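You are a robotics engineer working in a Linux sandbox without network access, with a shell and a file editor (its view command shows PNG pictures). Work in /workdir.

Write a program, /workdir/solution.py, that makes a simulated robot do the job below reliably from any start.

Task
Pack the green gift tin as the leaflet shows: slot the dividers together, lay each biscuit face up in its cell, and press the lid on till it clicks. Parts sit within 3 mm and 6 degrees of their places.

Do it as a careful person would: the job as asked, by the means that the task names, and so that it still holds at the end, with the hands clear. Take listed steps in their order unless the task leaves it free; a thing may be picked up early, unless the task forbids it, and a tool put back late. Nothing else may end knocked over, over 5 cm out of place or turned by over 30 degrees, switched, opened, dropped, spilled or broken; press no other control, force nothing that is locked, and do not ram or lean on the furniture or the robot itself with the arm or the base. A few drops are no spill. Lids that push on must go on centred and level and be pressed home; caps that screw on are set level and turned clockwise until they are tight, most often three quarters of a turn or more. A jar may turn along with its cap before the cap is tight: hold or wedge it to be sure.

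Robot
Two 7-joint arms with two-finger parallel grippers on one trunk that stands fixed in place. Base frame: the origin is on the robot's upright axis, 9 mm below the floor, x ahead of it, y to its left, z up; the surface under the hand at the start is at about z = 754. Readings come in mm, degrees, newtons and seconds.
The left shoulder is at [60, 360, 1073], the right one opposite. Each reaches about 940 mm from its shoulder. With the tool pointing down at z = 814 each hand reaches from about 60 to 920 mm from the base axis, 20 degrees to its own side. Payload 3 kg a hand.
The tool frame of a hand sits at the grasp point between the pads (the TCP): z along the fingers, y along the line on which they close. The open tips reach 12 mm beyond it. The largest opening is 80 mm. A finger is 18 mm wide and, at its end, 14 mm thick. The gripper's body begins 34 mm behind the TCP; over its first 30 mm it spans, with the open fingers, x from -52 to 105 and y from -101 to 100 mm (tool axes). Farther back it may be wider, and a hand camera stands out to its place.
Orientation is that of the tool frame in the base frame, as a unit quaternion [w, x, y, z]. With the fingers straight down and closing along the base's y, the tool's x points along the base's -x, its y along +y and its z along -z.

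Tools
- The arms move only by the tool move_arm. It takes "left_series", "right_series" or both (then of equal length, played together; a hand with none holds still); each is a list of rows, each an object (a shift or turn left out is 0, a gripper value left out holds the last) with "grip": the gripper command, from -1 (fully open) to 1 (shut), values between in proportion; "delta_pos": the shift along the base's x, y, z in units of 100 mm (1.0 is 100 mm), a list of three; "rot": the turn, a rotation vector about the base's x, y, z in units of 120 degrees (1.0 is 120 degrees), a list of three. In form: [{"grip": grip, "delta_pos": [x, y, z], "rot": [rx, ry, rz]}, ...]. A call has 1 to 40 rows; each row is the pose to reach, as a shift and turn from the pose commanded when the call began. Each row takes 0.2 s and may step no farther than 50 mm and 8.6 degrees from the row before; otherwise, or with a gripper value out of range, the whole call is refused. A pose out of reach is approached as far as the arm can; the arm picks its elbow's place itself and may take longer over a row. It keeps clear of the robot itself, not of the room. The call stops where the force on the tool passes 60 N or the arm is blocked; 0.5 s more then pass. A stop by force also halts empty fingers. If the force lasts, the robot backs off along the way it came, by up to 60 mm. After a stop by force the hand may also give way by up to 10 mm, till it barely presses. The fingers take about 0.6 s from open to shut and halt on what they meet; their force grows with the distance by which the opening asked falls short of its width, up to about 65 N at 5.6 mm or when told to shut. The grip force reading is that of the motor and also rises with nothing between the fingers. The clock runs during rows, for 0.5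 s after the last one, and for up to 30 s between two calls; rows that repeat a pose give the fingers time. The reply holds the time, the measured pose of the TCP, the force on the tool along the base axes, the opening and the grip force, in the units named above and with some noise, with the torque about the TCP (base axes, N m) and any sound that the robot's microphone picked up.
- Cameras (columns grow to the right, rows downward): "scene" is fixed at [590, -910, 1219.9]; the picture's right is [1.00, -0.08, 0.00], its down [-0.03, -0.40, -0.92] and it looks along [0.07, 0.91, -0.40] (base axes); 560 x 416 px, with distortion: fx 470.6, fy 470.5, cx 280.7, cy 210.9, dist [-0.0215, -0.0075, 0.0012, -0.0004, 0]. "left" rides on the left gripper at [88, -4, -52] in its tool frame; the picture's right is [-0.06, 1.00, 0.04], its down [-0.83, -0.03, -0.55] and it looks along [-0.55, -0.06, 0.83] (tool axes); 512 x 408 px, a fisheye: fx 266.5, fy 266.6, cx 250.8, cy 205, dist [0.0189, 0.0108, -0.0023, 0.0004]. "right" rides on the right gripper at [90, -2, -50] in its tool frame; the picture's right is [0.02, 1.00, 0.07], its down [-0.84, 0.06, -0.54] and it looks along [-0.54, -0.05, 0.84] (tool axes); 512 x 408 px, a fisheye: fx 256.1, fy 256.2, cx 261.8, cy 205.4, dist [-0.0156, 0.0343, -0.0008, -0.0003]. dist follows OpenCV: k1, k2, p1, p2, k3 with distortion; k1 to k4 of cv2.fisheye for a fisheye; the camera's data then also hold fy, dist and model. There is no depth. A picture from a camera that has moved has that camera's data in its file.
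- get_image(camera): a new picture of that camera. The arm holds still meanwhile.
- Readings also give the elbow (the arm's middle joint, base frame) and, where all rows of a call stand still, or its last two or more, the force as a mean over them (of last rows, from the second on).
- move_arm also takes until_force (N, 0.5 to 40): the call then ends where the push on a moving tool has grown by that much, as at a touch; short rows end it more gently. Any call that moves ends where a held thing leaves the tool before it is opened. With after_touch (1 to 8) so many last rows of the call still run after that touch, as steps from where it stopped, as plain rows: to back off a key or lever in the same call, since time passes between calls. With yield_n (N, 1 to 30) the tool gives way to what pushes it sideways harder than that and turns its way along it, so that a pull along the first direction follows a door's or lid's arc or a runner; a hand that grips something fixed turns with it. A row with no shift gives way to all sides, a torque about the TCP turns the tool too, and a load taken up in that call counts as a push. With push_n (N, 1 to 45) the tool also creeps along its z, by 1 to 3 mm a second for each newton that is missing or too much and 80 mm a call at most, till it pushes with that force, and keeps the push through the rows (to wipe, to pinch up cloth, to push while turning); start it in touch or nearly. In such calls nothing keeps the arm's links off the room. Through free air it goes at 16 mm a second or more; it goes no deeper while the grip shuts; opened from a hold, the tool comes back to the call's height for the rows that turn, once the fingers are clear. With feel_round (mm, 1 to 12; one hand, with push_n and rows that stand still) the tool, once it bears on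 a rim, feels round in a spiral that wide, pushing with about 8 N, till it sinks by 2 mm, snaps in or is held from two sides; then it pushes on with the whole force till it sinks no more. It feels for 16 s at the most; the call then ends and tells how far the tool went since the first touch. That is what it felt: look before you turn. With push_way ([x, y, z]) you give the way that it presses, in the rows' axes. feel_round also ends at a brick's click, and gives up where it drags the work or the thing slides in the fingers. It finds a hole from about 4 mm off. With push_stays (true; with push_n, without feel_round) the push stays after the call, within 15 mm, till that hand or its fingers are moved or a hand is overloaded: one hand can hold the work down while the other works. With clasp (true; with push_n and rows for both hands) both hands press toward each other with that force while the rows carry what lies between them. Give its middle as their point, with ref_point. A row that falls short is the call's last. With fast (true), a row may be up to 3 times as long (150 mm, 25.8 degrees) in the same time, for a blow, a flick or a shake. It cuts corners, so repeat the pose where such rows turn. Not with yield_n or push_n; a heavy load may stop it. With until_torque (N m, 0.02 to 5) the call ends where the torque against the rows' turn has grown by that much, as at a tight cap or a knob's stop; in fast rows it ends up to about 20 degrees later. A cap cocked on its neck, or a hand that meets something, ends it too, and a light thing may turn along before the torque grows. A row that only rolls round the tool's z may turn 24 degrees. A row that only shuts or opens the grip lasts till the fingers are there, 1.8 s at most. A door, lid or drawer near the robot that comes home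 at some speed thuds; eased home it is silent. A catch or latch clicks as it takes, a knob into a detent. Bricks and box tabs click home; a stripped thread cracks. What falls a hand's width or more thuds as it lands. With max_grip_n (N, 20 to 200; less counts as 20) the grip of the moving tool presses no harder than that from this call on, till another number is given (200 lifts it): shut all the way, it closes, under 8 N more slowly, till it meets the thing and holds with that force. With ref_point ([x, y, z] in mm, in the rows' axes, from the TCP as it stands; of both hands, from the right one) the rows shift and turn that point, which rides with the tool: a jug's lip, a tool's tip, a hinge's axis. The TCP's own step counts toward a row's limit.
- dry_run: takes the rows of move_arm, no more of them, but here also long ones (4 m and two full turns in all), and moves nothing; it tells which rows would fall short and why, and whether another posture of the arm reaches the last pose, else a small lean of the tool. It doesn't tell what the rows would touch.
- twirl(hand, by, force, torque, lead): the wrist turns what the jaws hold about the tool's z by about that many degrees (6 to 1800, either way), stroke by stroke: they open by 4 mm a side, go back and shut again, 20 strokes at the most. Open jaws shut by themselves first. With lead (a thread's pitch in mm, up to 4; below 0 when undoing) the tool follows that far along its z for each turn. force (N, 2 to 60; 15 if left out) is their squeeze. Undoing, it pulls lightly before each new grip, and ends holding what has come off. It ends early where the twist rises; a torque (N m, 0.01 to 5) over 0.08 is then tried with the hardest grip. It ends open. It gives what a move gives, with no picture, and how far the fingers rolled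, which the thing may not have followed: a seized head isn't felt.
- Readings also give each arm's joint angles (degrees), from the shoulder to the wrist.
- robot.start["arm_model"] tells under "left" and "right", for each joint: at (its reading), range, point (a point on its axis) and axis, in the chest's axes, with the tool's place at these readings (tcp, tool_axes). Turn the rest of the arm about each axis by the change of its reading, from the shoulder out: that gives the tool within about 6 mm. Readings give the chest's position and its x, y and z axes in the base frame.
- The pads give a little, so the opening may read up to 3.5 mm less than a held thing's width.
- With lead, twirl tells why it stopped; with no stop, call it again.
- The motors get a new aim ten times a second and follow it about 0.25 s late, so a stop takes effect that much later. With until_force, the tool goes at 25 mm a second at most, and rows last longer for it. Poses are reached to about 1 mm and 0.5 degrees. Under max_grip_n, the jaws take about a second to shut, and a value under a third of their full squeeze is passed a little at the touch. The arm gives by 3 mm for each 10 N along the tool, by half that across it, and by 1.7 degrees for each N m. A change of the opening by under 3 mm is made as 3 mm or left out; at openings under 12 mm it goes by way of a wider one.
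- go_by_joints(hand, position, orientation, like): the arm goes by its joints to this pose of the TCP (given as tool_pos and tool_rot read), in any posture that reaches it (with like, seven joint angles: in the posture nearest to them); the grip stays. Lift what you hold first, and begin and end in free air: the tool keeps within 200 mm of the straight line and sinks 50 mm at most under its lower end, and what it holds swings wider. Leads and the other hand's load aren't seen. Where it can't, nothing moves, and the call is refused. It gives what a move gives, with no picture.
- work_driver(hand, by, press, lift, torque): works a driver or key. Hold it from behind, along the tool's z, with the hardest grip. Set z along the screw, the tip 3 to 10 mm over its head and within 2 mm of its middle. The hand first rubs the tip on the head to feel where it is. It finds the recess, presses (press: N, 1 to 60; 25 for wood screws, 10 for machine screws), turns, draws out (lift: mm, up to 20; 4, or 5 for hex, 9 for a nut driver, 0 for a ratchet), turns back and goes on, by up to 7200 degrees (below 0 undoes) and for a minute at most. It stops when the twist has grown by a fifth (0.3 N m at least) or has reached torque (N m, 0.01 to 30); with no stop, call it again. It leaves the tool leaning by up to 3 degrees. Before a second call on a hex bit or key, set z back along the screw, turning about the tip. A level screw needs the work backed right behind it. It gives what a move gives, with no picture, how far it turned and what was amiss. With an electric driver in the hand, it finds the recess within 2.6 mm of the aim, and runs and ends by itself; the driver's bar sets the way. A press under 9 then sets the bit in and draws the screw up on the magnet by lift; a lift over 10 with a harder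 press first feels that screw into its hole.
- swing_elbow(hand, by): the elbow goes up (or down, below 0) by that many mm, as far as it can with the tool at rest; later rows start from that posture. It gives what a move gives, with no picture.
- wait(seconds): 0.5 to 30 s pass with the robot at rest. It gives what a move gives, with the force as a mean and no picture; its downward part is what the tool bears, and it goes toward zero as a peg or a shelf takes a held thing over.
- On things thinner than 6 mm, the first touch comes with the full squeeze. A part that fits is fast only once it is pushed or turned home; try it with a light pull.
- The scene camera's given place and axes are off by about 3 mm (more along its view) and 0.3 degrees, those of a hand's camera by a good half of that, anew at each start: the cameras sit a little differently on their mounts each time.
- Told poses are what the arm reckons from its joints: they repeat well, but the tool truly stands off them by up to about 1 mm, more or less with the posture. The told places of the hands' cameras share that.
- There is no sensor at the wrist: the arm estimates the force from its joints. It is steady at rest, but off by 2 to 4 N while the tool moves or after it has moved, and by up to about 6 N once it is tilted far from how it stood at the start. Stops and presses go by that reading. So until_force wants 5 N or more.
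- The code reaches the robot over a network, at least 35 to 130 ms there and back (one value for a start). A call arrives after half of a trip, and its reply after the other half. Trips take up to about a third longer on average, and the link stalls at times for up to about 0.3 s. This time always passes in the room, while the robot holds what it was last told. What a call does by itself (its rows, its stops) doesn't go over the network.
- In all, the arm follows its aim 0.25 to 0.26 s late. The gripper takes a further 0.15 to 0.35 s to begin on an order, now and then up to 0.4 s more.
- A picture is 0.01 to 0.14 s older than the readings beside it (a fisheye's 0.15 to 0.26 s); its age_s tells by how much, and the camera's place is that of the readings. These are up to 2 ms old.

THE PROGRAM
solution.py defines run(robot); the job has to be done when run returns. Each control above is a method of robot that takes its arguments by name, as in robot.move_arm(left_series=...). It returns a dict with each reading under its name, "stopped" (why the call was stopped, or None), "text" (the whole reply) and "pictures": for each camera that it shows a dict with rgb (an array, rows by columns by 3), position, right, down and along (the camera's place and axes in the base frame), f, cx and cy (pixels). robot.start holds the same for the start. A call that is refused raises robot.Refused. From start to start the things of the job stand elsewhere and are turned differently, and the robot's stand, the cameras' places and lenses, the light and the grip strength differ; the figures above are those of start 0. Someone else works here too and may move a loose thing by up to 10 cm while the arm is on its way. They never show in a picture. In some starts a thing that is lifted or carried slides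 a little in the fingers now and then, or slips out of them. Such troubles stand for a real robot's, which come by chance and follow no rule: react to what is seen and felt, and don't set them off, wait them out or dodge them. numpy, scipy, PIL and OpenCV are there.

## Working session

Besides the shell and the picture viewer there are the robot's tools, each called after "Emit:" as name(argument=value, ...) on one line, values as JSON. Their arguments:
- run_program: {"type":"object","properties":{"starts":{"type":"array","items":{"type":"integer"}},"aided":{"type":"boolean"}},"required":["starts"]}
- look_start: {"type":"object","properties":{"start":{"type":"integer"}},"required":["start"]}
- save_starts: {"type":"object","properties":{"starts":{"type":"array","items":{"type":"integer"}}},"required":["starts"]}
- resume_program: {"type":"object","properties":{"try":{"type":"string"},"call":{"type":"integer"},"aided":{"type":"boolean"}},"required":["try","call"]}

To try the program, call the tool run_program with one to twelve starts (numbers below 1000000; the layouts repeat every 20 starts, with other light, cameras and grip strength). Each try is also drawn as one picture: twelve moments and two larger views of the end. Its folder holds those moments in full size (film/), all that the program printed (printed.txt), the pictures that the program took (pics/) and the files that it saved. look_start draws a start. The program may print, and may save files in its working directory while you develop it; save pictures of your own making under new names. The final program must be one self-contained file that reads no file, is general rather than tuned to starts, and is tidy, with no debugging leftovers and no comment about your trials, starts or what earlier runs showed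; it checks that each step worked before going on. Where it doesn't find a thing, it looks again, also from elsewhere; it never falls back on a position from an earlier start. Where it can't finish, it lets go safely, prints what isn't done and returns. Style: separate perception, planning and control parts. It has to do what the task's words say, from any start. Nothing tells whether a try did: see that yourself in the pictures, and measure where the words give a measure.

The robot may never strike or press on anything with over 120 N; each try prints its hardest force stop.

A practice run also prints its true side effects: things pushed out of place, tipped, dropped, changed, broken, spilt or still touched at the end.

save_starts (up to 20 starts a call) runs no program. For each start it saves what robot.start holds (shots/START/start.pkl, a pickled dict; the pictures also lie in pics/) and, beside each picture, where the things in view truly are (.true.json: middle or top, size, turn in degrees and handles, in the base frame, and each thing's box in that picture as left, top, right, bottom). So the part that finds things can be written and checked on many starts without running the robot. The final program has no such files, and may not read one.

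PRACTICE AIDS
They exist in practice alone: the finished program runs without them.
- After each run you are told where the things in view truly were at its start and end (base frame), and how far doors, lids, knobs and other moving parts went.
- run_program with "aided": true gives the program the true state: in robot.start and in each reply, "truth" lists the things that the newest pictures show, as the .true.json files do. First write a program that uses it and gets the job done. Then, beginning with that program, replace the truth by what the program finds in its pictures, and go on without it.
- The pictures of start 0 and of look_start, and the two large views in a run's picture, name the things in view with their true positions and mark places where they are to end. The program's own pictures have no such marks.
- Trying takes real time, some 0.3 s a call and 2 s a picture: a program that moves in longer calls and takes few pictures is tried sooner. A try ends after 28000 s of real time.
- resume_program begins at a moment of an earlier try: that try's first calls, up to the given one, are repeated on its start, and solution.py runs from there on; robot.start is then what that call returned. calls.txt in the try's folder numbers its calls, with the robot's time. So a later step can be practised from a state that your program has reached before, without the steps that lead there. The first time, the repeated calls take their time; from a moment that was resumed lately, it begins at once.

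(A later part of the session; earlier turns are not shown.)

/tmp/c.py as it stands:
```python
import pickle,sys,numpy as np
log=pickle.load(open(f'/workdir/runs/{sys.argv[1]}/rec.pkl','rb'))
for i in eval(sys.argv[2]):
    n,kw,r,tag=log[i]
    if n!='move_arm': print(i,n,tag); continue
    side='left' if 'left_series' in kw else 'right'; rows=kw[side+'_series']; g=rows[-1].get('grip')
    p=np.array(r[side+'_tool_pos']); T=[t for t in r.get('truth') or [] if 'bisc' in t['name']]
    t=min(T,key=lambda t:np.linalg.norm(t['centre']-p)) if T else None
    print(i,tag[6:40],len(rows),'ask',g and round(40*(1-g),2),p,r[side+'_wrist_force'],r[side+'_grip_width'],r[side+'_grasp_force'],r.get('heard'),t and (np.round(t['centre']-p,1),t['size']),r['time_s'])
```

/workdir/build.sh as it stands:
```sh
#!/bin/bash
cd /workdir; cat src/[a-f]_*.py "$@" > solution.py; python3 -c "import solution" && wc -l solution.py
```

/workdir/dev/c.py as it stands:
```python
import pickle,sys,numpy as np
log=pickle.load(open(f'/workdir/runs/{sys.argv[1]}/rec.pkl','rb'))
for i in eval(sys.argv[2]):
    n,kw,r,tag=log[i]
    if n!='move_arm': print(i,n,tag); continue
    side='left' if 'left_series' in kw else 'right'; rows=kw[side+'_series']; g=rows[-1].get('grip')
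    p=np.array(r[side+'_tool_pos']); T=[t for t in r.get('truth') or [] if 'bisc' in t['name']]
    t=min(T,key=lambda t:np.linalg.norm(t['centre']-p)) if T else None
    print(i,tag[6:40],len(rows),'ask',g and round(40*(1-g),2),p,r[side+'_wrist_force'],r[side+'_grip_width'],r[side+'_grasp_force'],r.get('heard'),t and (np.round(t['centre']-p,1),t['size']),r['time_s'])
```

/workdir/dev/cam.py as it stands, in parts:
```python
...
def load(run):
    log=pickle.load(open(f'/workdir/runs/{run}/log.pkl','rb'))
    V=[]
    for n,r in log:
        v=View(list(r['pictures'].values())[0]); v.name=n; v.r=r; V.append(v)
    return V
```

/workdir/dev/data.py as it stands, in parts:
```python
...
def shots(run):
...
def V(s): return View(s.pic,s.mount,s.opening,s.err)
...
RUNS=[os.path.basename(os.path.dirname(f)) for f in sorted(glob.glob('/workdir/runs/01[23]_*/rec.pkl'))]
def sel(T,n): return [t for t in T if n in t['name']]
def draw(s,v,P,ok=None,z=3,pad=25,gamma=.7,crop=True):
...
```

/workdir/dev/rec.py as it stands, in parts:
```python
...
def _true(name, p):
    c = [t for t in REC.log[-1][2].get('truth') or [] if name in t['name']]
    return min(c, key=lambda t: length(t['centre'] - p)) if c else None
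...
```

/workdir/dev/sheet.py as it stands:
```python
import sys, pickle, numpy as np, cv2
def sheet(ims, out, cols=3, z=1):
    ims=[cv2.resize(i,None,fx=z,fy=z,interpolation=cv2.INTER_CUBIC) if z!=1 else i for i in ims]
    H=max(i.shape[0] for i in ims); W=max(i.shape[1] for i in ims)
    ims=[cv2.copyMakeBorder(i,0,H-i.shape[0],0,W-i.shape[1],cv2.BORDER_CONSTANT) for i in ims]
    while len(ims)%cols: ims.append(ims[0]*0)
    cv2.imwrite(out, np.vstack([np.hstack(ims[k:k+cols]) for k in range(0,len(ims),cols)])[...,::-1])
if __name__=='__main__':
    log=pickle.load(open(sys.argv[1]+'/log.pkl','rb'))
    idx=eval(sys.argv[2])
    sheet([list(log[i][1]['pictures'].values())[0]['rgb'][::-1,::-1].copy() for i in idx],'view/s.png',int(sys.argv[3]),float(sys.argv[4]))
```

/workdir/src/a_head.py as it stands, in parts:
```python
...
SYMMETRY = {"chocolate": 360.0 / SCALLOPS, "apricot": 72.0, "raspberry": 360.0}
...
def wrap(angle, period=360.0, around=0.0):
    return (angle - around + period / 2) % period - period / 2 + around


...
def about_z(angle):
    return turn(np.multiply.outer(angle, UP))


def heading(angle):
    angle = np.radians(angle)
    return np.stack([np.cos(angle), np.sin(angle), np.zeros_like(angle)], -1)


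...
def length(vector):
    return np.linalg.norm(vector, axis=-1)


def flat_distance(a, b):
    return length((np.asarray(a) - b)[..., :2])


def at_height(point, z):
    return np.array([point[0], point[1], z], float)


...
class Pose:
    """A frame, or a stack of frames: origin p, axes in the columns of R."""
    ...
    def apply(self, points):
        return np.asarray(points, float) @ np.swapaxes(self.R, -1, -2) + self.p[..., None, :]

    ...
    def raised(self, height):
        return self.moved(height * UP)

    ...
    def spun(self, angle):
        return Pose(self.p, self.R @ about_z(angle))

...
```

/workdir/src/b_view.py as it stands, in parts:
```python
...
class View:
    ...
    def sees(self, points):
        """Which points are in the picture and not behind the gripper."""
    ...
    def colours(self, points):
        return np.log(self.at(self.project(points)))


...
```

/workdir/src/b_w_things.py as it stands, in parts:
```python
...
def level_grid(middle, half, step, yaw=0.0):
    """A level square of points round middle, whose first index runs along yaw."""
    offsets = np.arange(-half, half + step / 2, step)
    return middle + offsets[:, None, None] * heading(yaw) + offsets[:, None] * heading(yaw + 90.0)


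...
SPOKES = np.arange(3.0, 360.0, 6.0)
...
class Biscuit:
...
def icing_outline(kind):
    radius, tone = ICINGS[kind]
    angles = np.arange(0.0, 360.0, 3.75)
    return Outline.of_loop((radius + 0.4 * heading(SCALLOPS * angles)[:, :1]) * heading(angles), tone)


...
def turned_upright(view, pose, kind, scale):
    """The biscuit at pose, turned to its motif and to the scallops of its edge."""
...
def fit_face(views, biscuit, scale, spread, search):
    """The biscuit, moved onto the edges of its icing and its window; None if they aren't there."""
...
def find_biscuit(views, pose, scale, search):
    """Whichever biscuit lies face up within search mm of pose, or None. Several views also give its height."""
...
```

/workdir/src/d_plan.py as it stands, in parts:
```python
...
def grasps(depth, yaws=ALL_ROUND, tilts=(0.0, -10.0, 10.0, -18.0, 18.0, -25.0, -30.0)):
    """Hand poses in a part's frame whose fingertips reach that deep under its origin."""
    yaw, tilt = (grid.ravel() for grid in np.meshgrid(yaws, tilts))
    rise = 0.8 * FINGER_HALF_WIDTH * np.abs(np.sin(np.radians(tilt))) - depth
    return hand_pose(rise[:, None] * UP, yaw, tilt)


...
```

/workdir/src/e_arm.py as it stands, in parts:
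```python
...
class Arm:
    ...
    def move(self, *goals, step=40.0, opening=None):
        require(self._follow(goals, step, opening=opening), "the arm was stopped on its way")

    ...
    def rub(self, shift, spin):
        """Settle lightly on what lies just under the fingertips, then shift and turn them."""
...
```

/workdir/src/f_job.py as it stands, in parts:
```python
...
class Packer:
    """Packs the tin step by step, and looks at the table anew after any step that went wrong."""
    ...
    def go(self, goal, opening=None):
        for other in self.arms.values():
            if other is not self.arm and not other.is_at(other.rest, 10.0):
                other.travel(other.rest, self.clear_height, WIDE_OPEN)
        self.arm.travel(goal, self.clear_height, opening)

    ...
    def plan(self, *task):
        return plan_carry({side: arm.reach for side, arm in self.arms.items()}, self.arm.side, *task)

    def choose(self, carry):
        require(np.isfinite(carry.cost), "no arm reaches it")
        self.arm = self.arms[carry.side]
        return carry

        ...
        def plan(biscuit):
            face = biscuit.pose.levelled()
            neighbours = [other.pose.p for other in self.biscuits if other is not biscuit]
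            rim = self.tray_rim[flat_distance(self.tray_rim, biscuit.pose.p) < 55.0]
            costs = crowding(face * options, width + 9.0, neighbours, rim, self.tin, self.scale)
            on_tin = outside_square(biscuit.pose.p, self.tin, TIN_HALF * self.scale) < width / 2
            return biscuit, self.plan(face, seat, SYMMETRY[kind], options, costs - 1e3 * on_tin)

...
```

View /tmp/a.png

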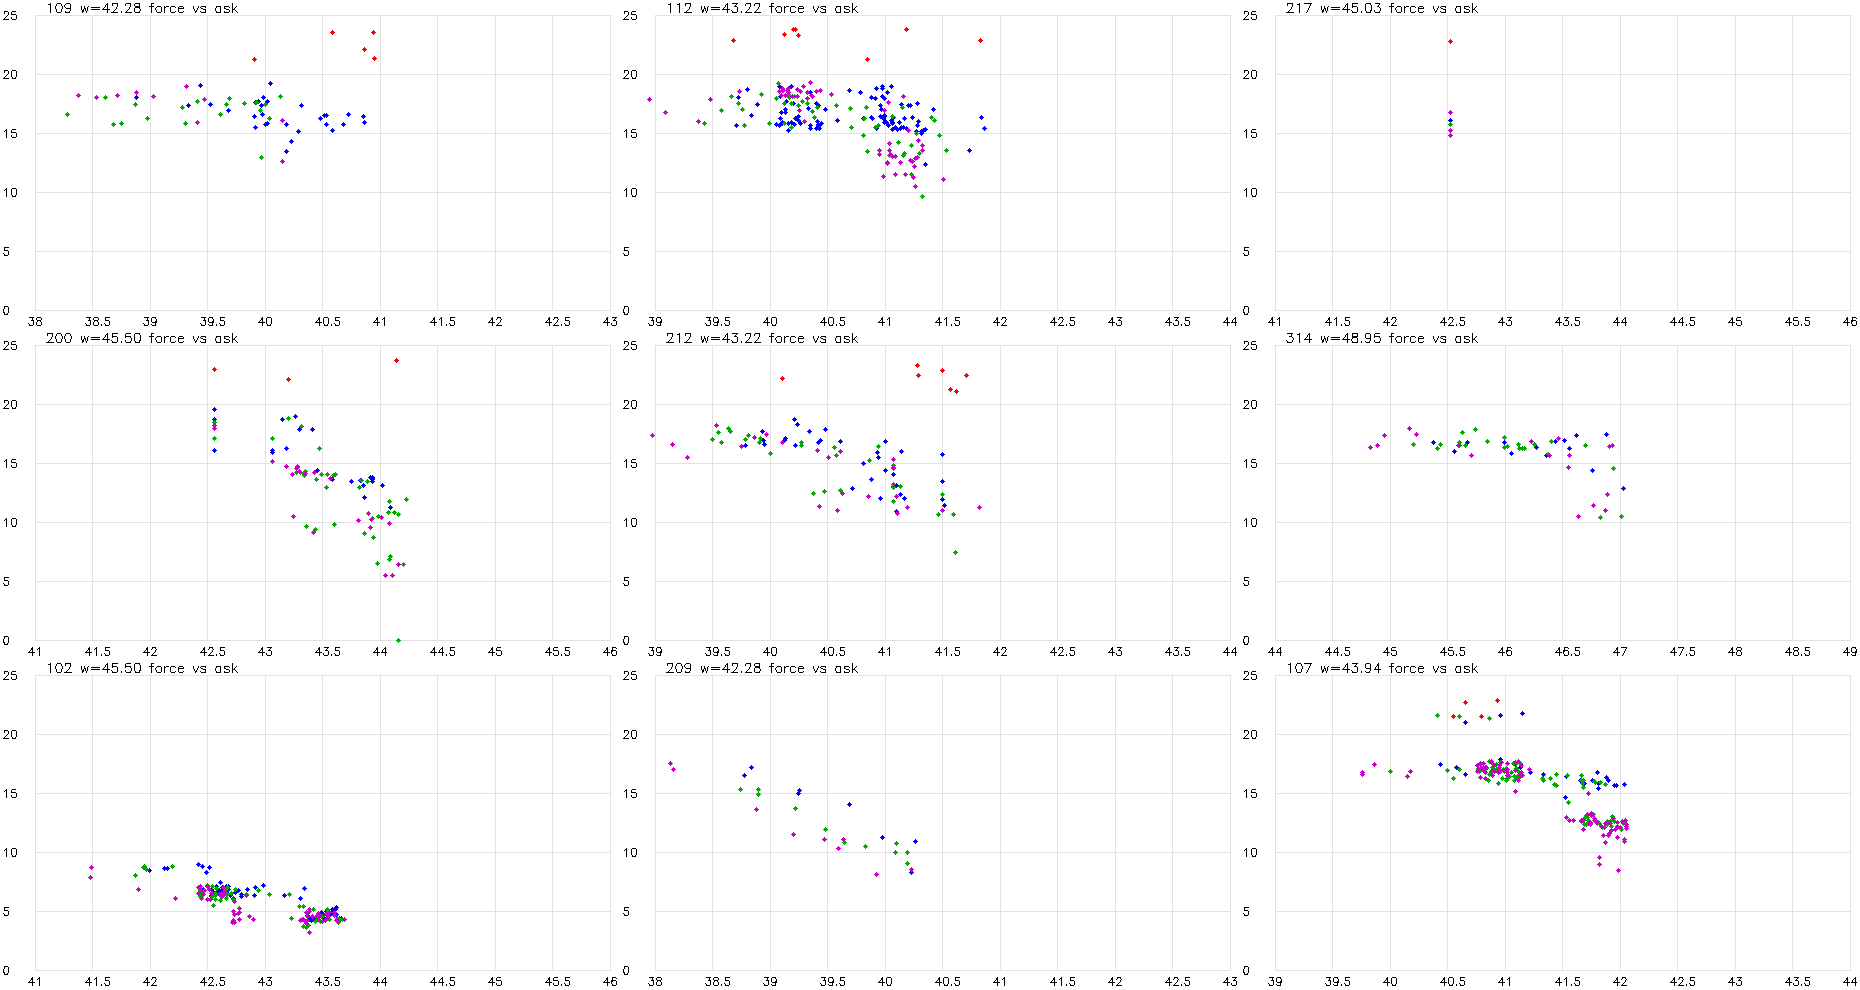

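```bash
cd /workdir && cat > dev/t6.py <<'E'
exec(open('/workdir/dev/data.py').read())
SC=pickle.load(open('dev/sc.pkl','rb')); P=[];ims=[]
for run in RUNS+['024_start200','024_start212','024_start217','024_start218']:
    sc=SC[int(run.split('start')[1])%20]
    for s in shots(run):
        if not s.truth: continue
        v=None
        for t in sel(s.truth,'chocolate'):
            p=at_height(t['centre'],t['foot_top_z'][1])
            if length(p-s.pic['position'])<150 and t['tilt']<3 and length(p-s.hand.p)>20:
                v=v or V(s); pose=Pose(p,about_z(t['yaw']))
                if not v.sees(pose.apply(22*heading(SPOKES))).mean()>.9: continue
                b=fit_face([v],Biscuit('chocolate',pose),sc,[2,2,0,0,0,1,2],2.5)
                if not b: continue
                G=level_grid(np.zeros(3),28,.2)*sc
                c=v.colours(b.pose.apply(G.reshape(-1,3)).reshape(G.shape)); P.append((run,c))
print(len(P)); pickle.dump(P,open('/tmp/choc.pkl','wb'))
A=np.mean([c for _,c in P],0)
R=np.mean([ndimage.rotate(A,a,reshape=False,mode='nearest',order=1) for a in range(0,360,30)],0)
u8=lambda x:np.clip(x,0,255).astype(np.uint8)
ims=[u8(np.exp(A)*1.5),u8(128+(A-R)*2500)]+[u8(128+(c-np.median(c[60:80,130:150],(0,1)))*300) for _,c in P[::len(P)//10][:10]]
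sheet(ims,'/tmp/a.png',4)
E
python3 dev/t6.py
```

```text
195
```

View /tmp/a.png

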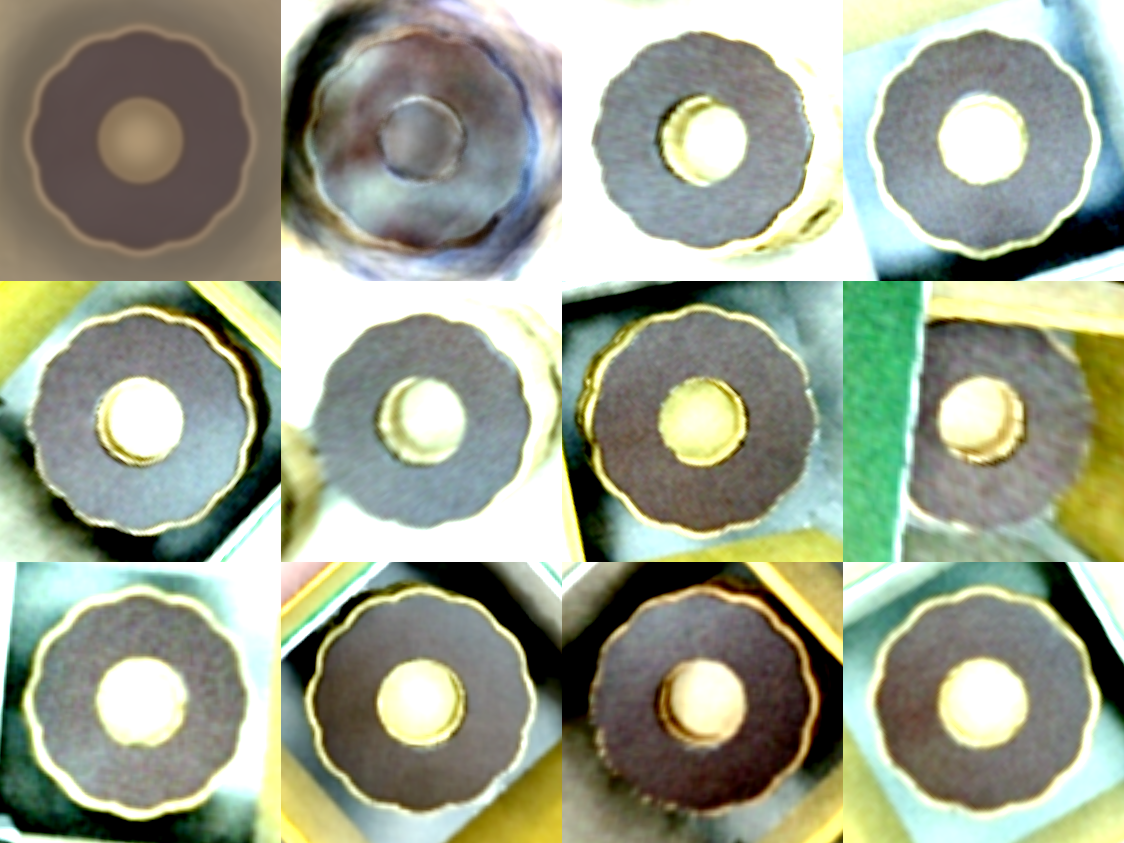

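```bash
cd /workdir && cat > dev/t7.py <<'E'
import pickle,glob,numpy as np
np.set_printoptions(precision=0,suppress=True,linewidth=200)
log=pickle.load(open('/workdir/runs/024_start219/rec.pkl','rb'))
print(log[0][2]['arm_model']['left']['range'],log[0][2]['arm_model']['right']['range'])
for i in list(range(0,12))+list(range(66,114)):
    n,kw,r,tag=log[i]
    if 'left_series' in kw or i==0: print(i,len(kw.get('left_series',[])),np.array(r['left_tool_pos']),np.array(r['left_elbow']),np.array(r['left_joint angles']),r['stopped'])
print(log[112][2]['text'][:600])
for f in sorted(glob.glob('runs/024_*/rec.pkl')):
    log=pickle.load(open(f,'rb'))
    for s in('left','right'):
        J=np.array([l[2][s+'_joint angles'] for l in log if s+'_joint angles' in l[2]]); E=np.array([l[2][s+'_elbow'] for l in log if s+'_elbow' in l[2]]); print(f[5:17],s,J.min(0),J.max(0),E.min(0),E.max(0))
E
python3 dev/t7.py
```

```text
[[-164.0, 164.0], [-99.0, 99.0], [-164.0, 164.0], [6.0, 174.0], [-164.0, 164.0], [-33.0, 179.0], [-209.0, 119.0]] [[-164.0, 164.0], [-99.0, 99.0], [-164.0, 164.0], [6.0, 174.0], [-164.0, 164.0], [-33.0, 179.0], [-209.0, 119.0]]
0 0 [ 485.    5. 1088.] [ 125.  306. 1389.] [ 32.   0.   8. 116.  -0.  64.  40.] None
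2 9 [ 681.   30. 1078.] [ 295.  249. 1271.] [24. 38.  4. 60.  2. 91. 27.] None
4 25 [688. -84. 992.] [ 296.  195. 1227.] [ 31.  48.  15.  61. -31.  75. -82.] None
6 37 [753. -23. 903.] [ 316.  184. 1172.] [ 38.  58. -11.  55.  -3.  66.  83.] None
8 16 [762. -38. 902.] [ 334.  220. 1182.] [25. 56.  8. 59. -8. 57.  3.] None
10 16 [745. -37. 903.] [ 354.  252. 1166.] [ 13.  60.  27.  55. -12.  66. -78.] None
66 16 [638. 183. 902.] [ 225.  232. 1324.] [-128.  -28.  141.  115.   35.   47. -104.] None
68 19 [ 410.  504. 1036.] [ -60.  524. 1329.] [-145.   46.  127.  149.  -39.   68.    9.] None
80 13 [ 722.  500. 1079.] [ 283.  493. 1271.] [-46.  43.  56.  69. -34.  95.   5.] None
82 12 [707. 212. 993.] [ 343.  400. 1232.] [-22.  52.  57.  70. -36.  96.  19.] None
84 16 [ 410.  504. 1036.] [ -62.  552. 1307.] [-140.   51.  123.  149.  -43.   72.   12.] None
99 13 [ 667.  330. 1064.] [ 275.  458. 1298.] [-42.  38.  62.  84. -27.  96.  21.] None
101 13 [ 411.  504. 1036.] [ -62.  548. 1311.] [-141.   50.  124.  149.  -42.   71.   12.] None
time_s: 287.6
left_tool_pos: [410.4, 503.9, 1036.1]
left_tool_rot: [0.001, -0.002, 1.0, -0.002]
left_wrist_force: [-1.4, -1.7, -1.0]
left_torque: [0.27, 0.06, -0.01]
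left_grip_width: 80.0
left_grasp_force: 0.0
left_joint angles: [-140.8, 50.2, 123.7, 148.7, -42.4, 70.9, 12.2]
left_elbow: [-61.9, 548.1, 1310.1]
right_tool_pos: [757.0, -88.5, 906.2]
right_tool_rot: [-0.13, 0.352, 0.925, 0.054]
right_wrist_force: [2.4, -0.8, 0.2]
right_torque: [-0.06, 0.3, 0.02]
right_grip_width: 23.8
right_grasp_force: 0.0
right_joint angles: [163.6, -84.5, -93.6, 56.6, -67.4, 91.8, 82.0]
right_elbow: [384.9, -3
024_start200 left [-50. -28. -11.  52. -54.  29. -88.] [ 34.  69.  50. 152.   9.  95.  86.] [ -11.  160. 1118.] [ 372.  490. 1392.]
024_start200 right [ -21.  -32.  -31.   55.  -47.   -1. -137.] [ 39.  71.  26. 152.  22. 100.  20.] [ -39. -420. 1107.] [ 379. -174. 1399.]
024_start205 left [ -29.  -28.   -7.   46.  -38.   30. -106.] [ 33.  74.  39. 152.  17.  99.  81.] [ -15.  196. 1094.] [ 369.  428. 1391.]
024_start205 right [-13. -42. -49.  55. -34.  13. -75.] [ 42.  71.  26. 152.  55. 100.  82.] [ -57. -500. 1106.] [ 361. -170. 1400.]
024_start212 left [-80. -29.  -8.  55. -57.   8. -81.] [ 27.  74.  60. 155.  12.  92.  84.] [  -6.  170. 1096.] [ 357.  558. 1399.]
024_start212 right [ -6. -31. -28.  60. -37.   6. -88.] [ 52.  64.  19. 152.  11.  96.  20.] [ -36. -411. 1137.] [ 355. -117. 1394.]
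024_start217 left [-164.  -71.   -7.   54.  -64.   12.  -72.] [ 23.  71. 144. 156.  54. 105.  99.] [  -8.   62. 1117.] [ 368.  566. 1397.]
024_start217 right [ -20.  -29.  -18.   47.  -44.   23. -101.] [ 39.  66.  29. 152.   4. 102.  24.] [ -26. -450. 1127.] [ 348. -153. 1391.]
024_start218 left [ -13.  -30.  -22.   45.  -36.   24. -128.] [ 45.  70.  26. 152.  25.  92.  81.] [ -30.  158. 1106.] [ 370.  391. 1391.]
024_start218 right [-36. -38.  -7.  45. -32.  20. -74.] [ 34.  68.  29. 160.   8.  98.  44.] [ -68. -462. 1121.] [ 360. -159. 1391.]
024_start219 left [-146.  -49.  -11.   53.  -52.   40. -104.] [ 38.  68. 141. 152.  47.  97.  93.] [ -62.  126. 1141.] [ 369.  552. 1391.]
024_start219 right [ -12.  -86. -124.   50.  -78.   52.  -87.] [164.  58.  27. 152.  30. 112. 102.] [ -61. -664. 1092.] [ 386. -159. 1398.]
```

```bash
cd /workdir && python3 - <<'E'
import pickle,numpy as np
log=pickle.load(open('/workdir/runs/024_start219/rec.pkl','rb'))
for i in range(108,115):
    n,kw,r,tag=log[i]
    if n=='move_arm': print(i,tag,len(kw['right_series']),np.round(kw['right_series'][-1]['delta_pos'],3),np.round(kw['right_series'][-1]['rot'],3),r['right_tool_pos'],r['right_joint angles'],r['text'].split('chest axes')[1][60:400])
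E
sed -n 110,118p runs/024_start219/calls.txt | cut -c1-200
```

```text
109 _send<<genexpr><_follow<move<travel<go<pull_tin_in<prepare<w 31 [-1.086  0.754 -1.275] [ 0.035 -0.212  1.243] [763.7, -87.5, 912.1] [163.6, -84.6, -93.1, 55.9, -66.9, 90.5, 89.4] 
110 _send<<genexpr><_follow<move<travel<go<pull_tin_in<prepare<w 26 [-0.968  0.695 -1.176] [ 0.053 -0.171  1.113] [762.6, -88.3, 911.0] [163.6, -84.6, -93.2, 55.9, -66.8, 90.9, 87.8] , 1.0]]
111 _send<<genexpr><_follow<move<take<pull_tin_in<prepare<w 26 [-0.957  0.703  0.   ] [ 0.053 -0.17   1.1  ] [760.2, -88.5, 910.4] [163.8, -84.5, -93.3, 55.8, -66.9, 91.6, 84.8] 
112 _send<<genexpr><_follow<lower<take<pull_tin_in<prepare<w 40 [-0.816  0.617 -1.206] [ 0.027 -0.141  0.941] [757.0, -88.5, 906.2] [163.6, -84.5, -93.6, 56.6, -67.4, 91.8, 82.0] 
113 _send<<genexpr><_follow<move<let_go 2 [0. 0. 0.] [0. 0. 0.] [757.1, -88.6, 906.3] [163.6, -84.5, -93.6, 56.6, -67.3, 91.8, 82.0] 
114 _send<<genexpr><_follow<move<travel<go<look_at<search<card_sightings<prepare<w 21 [-3.469 -4.155  1.293] [-0.053 -0.127  0.345] [410.3, -503.9, 1036.2] [60.1, -82.7, -63.4, 145.4, -63.9, 98.4, 29.2] 
110 285.3 s move_arm
111 286.3 s move_arm
112 287.6 s move_arm
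113 288.7 s move_arm
114 293.5 s move_arm
115 296.8 s move_arm
116 296.9 s get_image
117 301.4 s move_arm
118 305.1 s move_arm
```

```bash
cd /workdir && sed -n 22,34p runs/024_start205/notes.txt | cut -c1-250; python3 dev/c.py 024_start205 "range(196,230)" | cut -c1-200; grep -h "cells" runs/024_start2{00,12,17,18}/notes.txt | awk '{print NF, $0}' | sort -n | tail -5; grep -c RUB runs/02[04]_*/notes.txt
```

```text
[149] seated None None
[156] clamp left 2.1 lean 7.95
[183] press [-0.21 -0.38  0.41] 43.3:-1 39.6:-3 35.9:-3 32.5:-2 29.1:0 25.5:-0 22.5:-1 18.0:-2 14.6:-2 11.3:-0 8.4:1 4.6:-0 1.8:2 1.8:6 1.8:13 1.8:17 0.4:20
[189] seated True [ 9.319e+01  4.300e-01 -4.400e-01 -9.281e+01 -4.000e-02 -3.700e-01]
[189] STEP slot in divider 4 True t 306.4
[197] cradle right 0.25 8.2 lean 17.67
[206] cells c2.1/-7(2.3/-7)
[216] RUB [-1.99 -0.66  0.  ] -7.17
[219] cells c0.8/-6(1.2/-6)
[228] !! <genexpr><_follow<move<rub<w<centre_biscuit<lay_biscuit None crash []
[228] RUB [-0.38 -0.69  0.  ] -6.33
[231] cells
[232] STEP lay the chocolate biscuit in cell (1, 1) False t 381.6
196 <genexpr><_follow<lower<fetch_bisc 6 ask None [ 673.7 -335.8  761.5] [-3.8, 0.6, 2.9] 57.0 0.1 None (array([ 3.3,  2.8, -8.5]), [49.0, 49.0, 17.0]) 319.8
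197 open_to<cradle<w<fetch_biscuit<lay 3 ask 45.65 [ 673.6 -335.8  761.7] [-3.6, 0.8, 3.0] 48.3 8.2 None (array([ 3.4,  2.8, -8.7]), [49.0, 49.0, 17.0]) 321.2
198 <genexpr><_follow<move<travel<go<d 4 ask None [ 673.3 -335.3  839.5] [-0.3, 0.0, -0.2] 48.3 8.6 None (array([ 3.7,  2.3, -9.5]), [49.0, 49.0, 17.0]) 322.6
199 <genexpr><_follow<move<travel<go<d 15 ask None [793.9  36.9 840.6] [-1.8, -0.4, 0.5] 47.9 8.0 None (array([ 3.1,  2.1, -9.6]), [49.0, 49.0, 17.0]) 326.1
200 get_image look<deliver_biscuit<lay_biscuit
201 <genexpr><_follow<move<deliver_bis 3 ask None [796.   37.3 809.3] [-3.0, 0.2, 2.8] 47.9 7.9 None (array([ 3. ,  1.7, -9.3]), [49.0, 49.0, 17.0]) 327.4
202 <genexpr><_follow<lower<deliver_bi 4 ask None [795.8  37.7 800. ] [-1.6, 1.3, 2.5] 47.9 7.3 None (array([ 3.2,  1.3, -9. ]), [49.0, 49.0, 17.0]) 328.8
203 open_to<release<deliver_biscuit<la 3 ask 52.9 [795.8  37.7 799.9] [-1.6, 1.5, 2.8] 53.2 0.0 None (array([  3.2,   1.3, -46.9]), [49.0, 49.0, 17.0]) 330.4
204 <genexpr><_follow<move<travel<go<l 3 ask None [795.5  37.9 839.9] [-2.4, -1.1, 0.6] 53.2 0.1 None (array([  3.5,   1.1, -86.9]), [49.0, 49.0, 17.0]) 331.6
205 <genexpr><_follow<move<travel<go<l 22 ask 80.0 [757.4 -76.5 935.2] [-1.2, 0.8, -0.9] 80.1 0.1 None (array([  41.6,  115.5, -182.2]), [49.0, 49.0, 17.0]) 336.5
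206 get_image look<look_at<view_tin<inspect_cells<w<lay_biscuit
207 <genexpr><_follow<move<travel<go<c 21 ask 80.0 [ 409.6 -503.9 1035.3] [-2.2, -0.4, 1.1] 80.1 0.0 None (array([ 164.4,    9.9, -283.3]), [49.0, 49.0, 16.0]) 341.8
208 <genexpr><_follow<move<travel<go<c 23 ask 0.0 [796.   39.7 819. ] [1.2, 1.4, -1.6] 0.0 16.4 None (array([  3. ,  -0.7, -66. ]), [49.0, 49.0, 17.0]) 347.0
209 open_to<centre_biscuit<lay_biscuit 3 ask 0.0 [795.9  39.9 819.2] [1.4, 1.4, -1.6] 0.0 16.5 None (array([  3.1,  -0.9, -66.2]), [49.0, 49.0, 17.0]) 348.2
210 <genexpr><_follow<move<centre_bisc 3 ask None [795.3  40.4 779.4] [-1.3, 1.1, -1.5] 0.0 16.7 None (array([  3.7,  -1.4, -26.4]), [49.0, 49.0, 17.0]) 349.4
211 rub<w<centre_biscuit<lay_biscuit 1 ask None [795.7  40.4 778.3] [-1.5, 1.4, -2.0] 0.0 16.3 None (array([  3.3,  -1.4, -25.3]), [49.0, 49.0, 17.0]) 350.3
212 rub<w<centre_biscuit<lay_biscuit 1 ask None [795.6  39.8 776.7] [-1.6, 1.1, -1.2] 0.0 17.0 None (array([  3.4,  -0.8, -23.7]), [49.0, 49.0, 17.0]) 351.1
213 rub<w<centre_biscuit<lay_biscuit 1 ask None [795.8  39.9 775.6] [-1.9, 2.0, -0.4] 0.0 16.7 None (array([  3.2,  -0.9, -22.6]), [49.0, 49.0, 17.0]) 351.8
214 rub<w<centre_biscuit<lay_biscuit 1 ask None [796.5  40.3 775.4] [-1.5, 2.1, 1.5] 0.0 16.7 None (array([  2.5,  -0.3, -22.4]), [49.0, 49.0, 17.0]) 352.6
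215 rub<w<centre_biscuit<lay_biscuit 1 ask None [795.7  40.2 775.3] [-3.3, 2.4, 4.2] 0.0 16.1 None (array([  2.3,  -0.2, -22.3]), [49.0, 49.0, 17.0]) 353.4
216 <genexpr><_follow<move<rub<w<centr 3 ask None [793.7  39.7 775.4] [-1.1, 0.2, 1.4] 0.0 16.7 None (array([  3.3,   0.3, -22.4]), [49.0, 49.0, 17.0]) 354.6
217 <genexpr><_follow<move<travel<go<l 4 ask None [794.1  40.3 839.7] [-1.3, 2.1, -3.8] 0.0 16.3 None (array([  2.9,  -0.3, -86.7]), [49.0, 49.0, 17.0]) 355.9
218 <genexpr><_follow<move<travel<go<l 22 ask 80.0 [747.1  39.  938.7] [-0.7, -1.5, -2.5] 80.1 0.0 None (array([  49.9,    1. , -185.7]), [49.0, 49.0, 17.0]) 360.9
219 get_image look<look_at<view_tin<inspect_cells<w<centre_biscuit<lay_biscuit
220 <genexpr><_follow<move<travel<go<c 21 ask 0.0 [795.8  40.7 820.3] [-0.3, 0.2, -0.6] 0.0 16.5 None (array([  1.2,  -0.7, -67.3]), [49.0, 49.0, 17.0]) 366.3
221 open_to<centre_biscuit<lay_biscuit 3 ask 0.0 [795.8  40.7 820.4] [-0.3, 0.2, -0.5] 0.0 16.3 None (array([  1.2,  -0.7, -67.4]), [49.0, 49.0, 17.0]) 367.4
222 <genexpr><_follow<move<centre_bisc 3 ask None [795.3  40.9 779.6] [-1.5, -1.4, -1.5] 0.0 16.4 None (array([  1.7,  -0.9, -26.6]), [49.0, 49.0, 17.0]) 368.6
223 rub<w<centre_biscuit<lay_biscuit 1 ask None [795.3  41.1 778.4] [-2.2, -1.5, -1.7] 0.0 16.7 None (array([  1.7,  -1.1, -25.4]), [49.0, 49.0, 17.0]) 369.4
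224 rub<w<centre_biscuit<lay_biscuit 1 ask None [795.1  41.1 777.4] [-2.5, -1.1, -2.3] 0.0 16.9 None (array([  1.9,  -1.1, -24.4]), [49.0, 49.0, 17.0]) 370.1
225 rub<w<centre_biscuit<lay_biscuit 1 ask None [795.1  41.1 776.5] [-1.9, -0.5, -1.4] 0.0 16.5 None (array([  1.9,  -1.1, -23.5]), [49.0, 49.0, 17.0]) 370.9
226 rub<w<centre_biscuit<lay_biscuit 1 ask None [795.1  41.2 775.6] [-0.8, 0.2, -0.9] 0.0 16.1 None (array([  1.9,  -1.2, -22.6]), [49.0, 49.0, 17.0]) 371.7
227 rub<w<centre_biscuit<lay_biscuit 1 ask None [795.3  41.1 775.5] [-1.3, 0.4, 2.4] 0.0 16.6 None (array([  1.7,  -1.1, -22.5]), [49.0, 49.0, 17.0]) 372.5
228 <genexpr><_follow<move<rub<w<centr 3 ask None [795.   39.8 773.8] [-0.2, 0.3, -2.4] 0.0 16.4 crash (array([  -5. , -372.8,  -20.8]), [49.0, 49.0, 17.0]) 373.7
229 <genexpr><_follow<move<travel<go<l 4 ask None [795.   40.3 839.5] [-0.9, 2.0, -2.0] 0.0 16.6 None (array([  -5. , -373.3,  -86.5]), [49.0, 49.0, 17.0]) 375.0
10 [329] cells c0.3/0(0.7/0) c0.7/1(0.7/1) c0.7/-1(1.4/0) c1.8/-1(0.4/-1) a1.1/-0(2.3/0) a1.7/-0(1.7/0) a1.3/0(1.7/1) a1.5/0(2.3/1)
11 [346] cells c0.5/1(0.7/0) c0.8/1(0.7/1) c0.5/-1(1.4/0) c1.4/-2(0.4/-1) a1.0/0(2.3/0) a1.8/-0(1.7/0) a1.1/-0(1.7/1) a1.3/0(2.3/1) r1.9/1(2.0/1)
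11 [346] cells c1.0/-0(1.9/0) c0.4/-0(0.5/1) c1.5/-0(2.0/0) c1.6/-1(1.7/0) a0.6/0(1.7/1) a0.9/0(1.7/1) a0.5/0(0.4/1) a1.4/1(2.0/1) r0.9/-0(2.2/0)
11 [354] cells c0.1/0(0.7/0) c0.9/0(0.7/1) c0.5/0(1.4/0) c1.7/-3(0.4/-1) a1.0/1(2.3/0) a1.6/-0(1.7/0) a1.3/0(1.7/1) a1.3/0(2.3/1) r1.7/1(2.0/1)
11 [356] cells c1.1/0(1.9/0) c0.3/1(0.5/1) c1.5/-0(2.0/0) c1.8/-0(1.7/0) a0.5/0(1.7/1) a0.9/1(1.7/1) a0.7/1(0.4/1) a1.3/0(2.0/1) r0.9/-0(2.2/0)
runs/020_start200/notes.txt:0
runs/020_start205/notes.txt:0
runs/020_start210/notes.txt:0
runs/020_start212/notes.txt:0
runs/024_start200/notes.txt:0
runs/024_start205/notes.txt:2
runs/024_start212/notes.txt:1
runs/024_start217/notes.txt:0
runs/024_start218/notes.txt:0
runs/024_start219/notes.txt:0
```

```bash
cd /workdir && cat > dev/ex22.py <<'E'

def run(robot):
    import pickle
    r=robot.get_image(camera='left'); r2=robot.get_image(camera='right'); w=robot.wait(seconds=.5)
    st=pickle.load(open('/workdir/shots/12/start.pkl','rb')) if False else None
    robot.start={**ARM,**w,'pictures':{**r['pictures'],**r2['pictures']}}
    P=Packer(robot); A=P.arm=P.arms['right']
    T=r2['truth']+r['truth']; tin=[t for t in T if 'green gift' in t['name']][0]; P.table=tin['foot_top_z'][0]
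    B={tuple(t['centre']):t for t in T if 'bisc' in t['name'] and flat_distance(t['centre'],tin['centre'])<110}
    B=list(B.values()); rng=np.random.default_rng(1)
    for b in (B*9)[:9]:
        face=Pose(at_height(b['centre'],b['foot_top_z'][1]),about_z(tin['yaw']))
        hand=face*P.choose(P.plan(face,face,360.,grasps(0.))).grasp; A=P.arm
        P.go(hand.raised(45),16.)
        for k in range(2):
            A.move(hand.raised(5)); t0=_true('bisc',face.p); sh=2*heading(rng.uniform(0,360)) if k==0 else -sh; sp=(6,-6)[k]
            A.rub(sh,sp); A.move(A.aim.raised(6)); t1=_true('bisc',face.p)
            print(b['name'][:4],A.side,round(float(hand.lean)),np.round(sh[:2],1),sp,np.subtract(t1['centre'],t0['centre']),t1['yaw']-t0['yaw'],A.heard)
E
python3 - <<'E'
import pickle
st=pickle.load(open('/workdir/shots/12/start.pkl','rb'))
open('/workdir/dev/armmodel.py','w').write('\nARM='+repr({'arm_model':st['arm_model']})+'\n')
E
grep -l "resume\|arm_model" dev/ex*.py | head; ./build.sh dev/armmodel.py dev/ex22.py dev/rec.py
```

```text
1395 solution.py
```

Emit:
resume_program(try="024_start205", call=206, aided=true)

```text
start 205: the program ran to its end; ended at 505 s after 165 calls; force stops 0; side effects: linzer chocolate broken; picture: runs/040_start205/film.png
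truly, at the start (base frame, mm): green gift tin middle [780.0, -53.0, 762.0], turned 83.0 degrees; card divider middle [613.0, 233.0, 763.0], turned -84.0 degrees; card divider middle [648.0, 237.0, 763.0], turned 96.0 degrees; card divider middle [683.0, 241.0, 763.0], turned 96.0 degrees; card divider middle [717.0, 245.0, 763.0], turned 96.0 degrees; chocolate sandwich biscuit middle [677.0, -333.0, 753.0], turned -128.0 degrees; chocolate sandwich biscuit middle [581.0, -415.0, 753.0], turned -22.0 degrees; chocolate sandwich biscuit middle [649.0, -520.0, 753.0], turned 124.0 degrees; chocolate sandwich biscuit middle [790.0, -333.0, 753.0], turned -167.0 degrees; apricot sandwich biscuit middle [574.0, -494.0, 752.0], turned 165.0 degrees; apricot sandwich biscuit middle [617.0, -349.0, 752.0], turned 140.0 degrees; apricot sandwich biscuit middle [667.0, -447.0, 752.0], turned -124.0 degrees; apricot sandwich biscuit middle [760.0, -512.0, 752.0], turned -108.0 degrees; raspberry sandwich biscuit middle [749.0, -443.0, 752.0], turned -101.0 degrees; gift tin lid middle [904.0, 330.0, 772.0], turned 154.0 degrees; small baking tray middle [683.0, -433.0, 746.0], turned -97.0 degrees
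truly, at the end (base frame, mm): green gift tin middle [727.0, -22.0, 762.0], turned 81.0 degrees; card divider middle [732.0, 12.0, 762.0], turned -10.0 degrees; card divider middle [721.0, -55.0, 762.0], turned 171.0 degrees; card divider middle [693.0, -16.0, 762.0], turned 80.0 degrees; card divider middle [760.0, -27.0, 762.0], turned 81.0 degrees; chocolate sandwich biscuit middle [-7165.0, 15745.0, -59996.0], turned -122.0 degrees; chocolate sandwich biscuit middle [581.0, -415.0, 753.0], turned -22.0 degrees; chocolate sandwich biscuit middle [649.0, -520.0, 753.0], turned 124.0 degrees; chocolate sandwich biscuit middle [790.0, -333.0, 753.0], turned -167.0 degrees; apricot sandwich biscuit middle [574.0, -494.0, 752.0], turned 165.0 degrees; apricot sandwich biscuit middle [617.0, -349.0, 752.0], turned 140.0 degrees; apricot sandwich biscuit middle [667.0, -447.0, 752.0], turned -124.0 degrees; apricot sandwich biscuit middle [760.0, -512.0, 752.0], turned -108.0 degrees; raspberry sandwich biscuit middle [749.0, -443.0, 752.0], turned -101.0 degrees; gift tin lid middle [904.0, 330.0, 772.0], turned 154.0 degrees; divider board middle [780.0, 252.0, 748.0], turned -84.0 degrees
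choc left 10 [-2.  -0.1] 6 [-3.  0.  0.] 2.0 
choc left 10 [2.  0.1] -6 [1. 0. 0.] -2.0 
choc left 10 [ 1.9 -0.6] 6 [1. 0. 0.] 1.0 
choc left 10 [-1.9  0.6] -6 [-2.  0.  0.] -3.0 
choc left 10 [1.2 1.6] 6 [0. 1. 0.] 0.0 
choc left 10 [-1.2 -1.6] -6 [-1. -2.  0.] -2.0 
choc left 10 [ 1.9 -0.6] 6 [1. 0. 0.] 1.0 
choc left 10 [-1.9  0.6] -6 [-2.  1.  0.] -1.0 
choc left 10 [-0.8  1.9] 6 [-1.  0.  0.] 1.0 
choc left 10 [ 0.8 -1.9] -6 [ 0. -1.  0.] -1.0 
choc left 10 [-1.8  0.9] 6 [-2.  0.  0.] 3.0 
choc left 10 [ 1.8 -0.9] -6 [  -1. -371.    0.] -45.0 crash
choc left 10 [ 0.9 -1.8] 6 [0. 0. 0.] 0.0 crash
choc left 10 [-0.9  1.8] -6 [0. 0. 0.] 0.0 crash
choc left 10 [-1.7  1.1] 6 [0. 0. 0.] 0.0 crash
choc left 10 [ 1.7 -1.1] -6 [0. 0. 0.] 0.0 crash
choc left 10 [-1.9 -0.6] 6 [0. 0. 0.] 0.0 crash
choc left 10 [1.9 0.6] -6 [0. 0. 0.] 0.0 crash
```

Emit:
resume_program(try="024_start212", call=346, aided=true)

```text
start 212: the program ran to its end; ended at 729 s after 182 calls; force stops 0; side effects: none; picture: runs/041_start212/film.png
truly, at the start (base frame, mm): green gift tin middle [698.0, 232.0, 756.0], turned -101.0 degrees; card divider middle [441.0, 521.0, 757.0], turned 88.0 degrees; card divider middle [472.0, 519.0, 757.0], turned 88.0 degrees; card divider middle [504.0, 518.0, 757.0], turned 88.0 degrees; card divider middle [535.0, 517.0, 757.0], turned 88.0 degrees; chocolate sandwich biscuit middle [594.0, -53.0, 748.0], turned -111.0 degrees; chocolate sandwich biscuit middle [564.0, -153.0, 748.0], turned 99.0 degrees; chocolate sandwich biscuit middle [668.0, -226.0, 748.0], turned 59.0 degrees; chocolate sandwich biscuit middle [762.0, -121.0, 748.0], turned -16.0 degrees; apricot sandwich biscuit middle [597.0, -198.0, 748.0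], turned 151.0 degrees; apricot sandwich biscuit middle [740.0, -38.0, 748.0], turned 77.0 degrees; apricot sandwich biscuit middle [679.0, -152.0, 748.0], turned 173.0 degrees; apricot sandwich biscuit middle [744.0, -209.0, 748.0], turned -156.0 degrees; raspberry sandwich biscuit middle [653.0, -61.0, 748.0], turned 80.0 degrees; gift tin lid middle [660.0, 513.0, 767.0], turned 88.0 degrees; small baking tray middle [669.0, -128.0, 743.0], turned -89.0 degrees
truly, at the end (base frame, mm): green gift tin middle [639.0, 196.0, 756.0], turned -100.0 degrees; card divider middle [633.0, 166.0, 756.0], turned -10.0 degrees; card divider middle [644.0, 225.0, 756.0], turned -10.0 degrees; card divider middle [609.0, 201.0, 756.0], turned 80.0 degrees; card divider middle [669.0, 190.0, 756.0], turned 80.0 degrees; chocolate sandwich biscuit middle [709.0, 245.0, 748.0], turned -101.0 degrees; chocolate sandwich biscuit middle [686.0, 125.0, 748.0], turned 108.0 degrees; chocolate sandwich biscuit middle [589.0, 267.0, 748.0], turned 80.0 degrees; chocolate sandwich biscuit middle [569.0, 147.0, 748.0], turned -40.0 degrees; apricot sandwich biscuit middle [700.0, 184.0, 748.0], turned -155.0 degrees; apricot sandwich biscuit middle [580.0, 208.0, 748.0], turned 61.0 degrees; apricot sandwich biscuit middle [650.0, 253.0, 748.0], turned -154.0 degrees; apricot sandwich biscuit middle [630.0, 138.0, 748.0], turned -155.0 degrees; raspberry sandwich biscuit middle [638.0, 194.0, 748.0], turned -11.0 degrees; gift tin lid middle [660.0, 513.0, 767.0], turned 88.0 degrees; gift tin leaflet middle [968.0, 209.0, 873.0], turned -79.0 degrees
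choc left 0 [-2.  -0.1] 6 [-2. -1.  0.] 5.0 
choc left 0 [2.  0.1] -6 [2. 1. 0.] -6.0 
choc left 0 [ 1.9 -0.6] 6 [1. 0. 0.] 6.0 
choc left 0 [-1.9  0.6] -6 [-2.  0.  0.] -7.0 
choc left 0 [1.2 1.6] 6 [1. 1. 0.] 6.0 
choc left 0 [-1.2 -1.6] -6 [-2. -1.  0.] -6.0 
choc left 0 [ 1.9 -0.6] 6 [2. 0. 0.] 5.0 
choc left 0 [-1.9  0.6] -6 [-3.  0.  0.] -6.0 
apri left 0 [-0.8  1.9] 6 [-1.  1.  0.] 6.0 
apri left 0 [ 0.8 -1.9] -6 [ 1. -2.  0.] -7.0 
apri left 0 [-1.8  0.9] 6 [-1.  1.  0.] 6.0 
apri left 0 [ 1.8 -0.9] -6 [1. 0. 0.] -6.0 
apri left 0 [ 0.9 -1.8] 6 [ 0. -2.  0.] 6.0 
apri left 0 [-0.9  1.8] -6 [-1.  1.  0.] -6.0 
apri left 0 [-1.7  1.1] 6 [-2.  1.  0.] 6.0 
apri left 0 [ 1.7 -1.1] -6 [3. 0. 0.] -6.0 
rasp left 0 [-1.9 -0.6] 6 [-1.  0.  0.] 6.0 
rasp left 0 [1.9 0.6] -6 [1. 0. 0.] -6.0
```

```bash
cd /workdir && cat > dev/t8.py <<'E'
exec(open('/workdir/dev/data.py').read())
SC=pickle.load(open('dev/sc.pkl','rb')); ims=[]
for run in ['024_start205','024_start200','024_start212','024_start217','024_start218']:
    sc=SC[int(run.split('start')[1])%20]; S=shots(run); o=[];o2=[]
    for k,s in enumerate(S):
        if not s.truth or not sel(s.truth,'biscuit'): continue
        t=min(sel(s.truth,'biscuit'),key=lambda t:flat_distance(t['centre'],s.hand.p)); kind=t['name'].split()[0]
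        pose=Pose(at_height(t['centre'],t['foot_top_z'][1]),about_z(t['yaw']))
        if s.stack.startswith('look<deliver'):
            v=V(s); e=[]
            for d in (0,7,-7):
                b=fit_face([v],Biscuit(kind,pose.spun(d)),sc,[1,1,2,3,3,8,0],3.); e.append(b and round(float(wrap(b.pose.yaw-t['yaw']))))
            if b: e.append(round(float(wrap(turned_upright(v,b.pose,kind,sc).pose.yaw-t['yaw'],SYMMETRY[kind]))))
            o.append((kind[0],e))
            if kind[0]=='c' and b and len(ims)<8 and len(o)<3: ims.append(draw(s,v,b.pose.apply(sc*icing_outline(kind).points)))
        if s.stack.startswith('look<fetch') and S[k-1].stack.startswith('look<fetch'):
            b=find_biscuit([V(s),V(S[k-1])],pose.spun(50),sc,4.)
            o2.append((kind[0],b and round(float(wrap(b.pose.yaw-t['yaw'],30 if kind[0]=='c' else 360)),1)))
    print(run,o); print('   ',o2)
sheet(ims,'/tmp/a.png',4)
E
python3 dev/t8.py
```

```text
024_start205 [('c', [None, None, None])]
    [('c', 0.1)]
024_start200 [('c', [None, None, None]), ('c', [None, None, None]), ('c', [-1, -1, -1, -1]), ('c', [0, 0, -1, 0]), ('a', [0, 0, 0, 1]), ('a', [-2, -1, -2, 1]), ('a', [1, 1, 1, 1])]
    [('c', 0.9), ('c', 0.1), ('c', -0.0), ('c', 1.0), ('a', -0.1), ('a', -0.4), ('a', 0.2), ('a', 0.2), ('a', 0.3)]
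024_start212 [('c', [0, 0, 0, 1]), ('c', [0, 1, 0, 0]), ('c', [None, None, None]), ('c', [-1, -1, -2, -1]), ('a', [0, 0, 0, 0]), ('a', [0, 0, 0, 0]), ('a', [0, 0, 0, 0]), ('a', [0, 0, 0, 0]), ('r', [0, 0, 0, -25])]
    [('c', 0.8), ('c', 0.3), ('c', None), ('c', -0.5), ('c', -0.0), ('a', 0.6), ('a', 0.5), ('a', 0.2), ('a', 0.2), ('r', -0.4)]
024_start217 [('c', [None, None, None]), ('c', [None, None, None]), ('c', [1, -1, 0, -1]), ('c', [1, 2, 1, 1]), ('a', [0, 0, -1, -1]), ('a', [0, 0, 0, 0]), ('a', [0, 0, -1, -1])]
    [('c', -0.5), ('c', 0.4), ('c', 0.3), ('c', 0.3), ('c', 0.1), ('a', 0.3), ('a', 0.5), ('a', 0.1), ('a', -0.2), ('a', -145.2)]
024_start218 [('c', [None, None, None]), ('c', [None, None, None]), ('c', [None, None, None]), ('c', [None, None, None]), ('a', [1, 1, 1, 1]), ('a', [1, 1, 0, -1]), ('a', [0, 0, 0, 0]), ('a', [1, 1, 1, 1]), ('r', [0, 0, 0, 0])]
    [('c', 0.0), ('c', 0.2), ('c', -0.3), ('c', -0.2), ('a', -0.1), ('a', -0.3), ('a', 0.5), ('a', 0.7), ('r', None), ('r', 0.3)]
```

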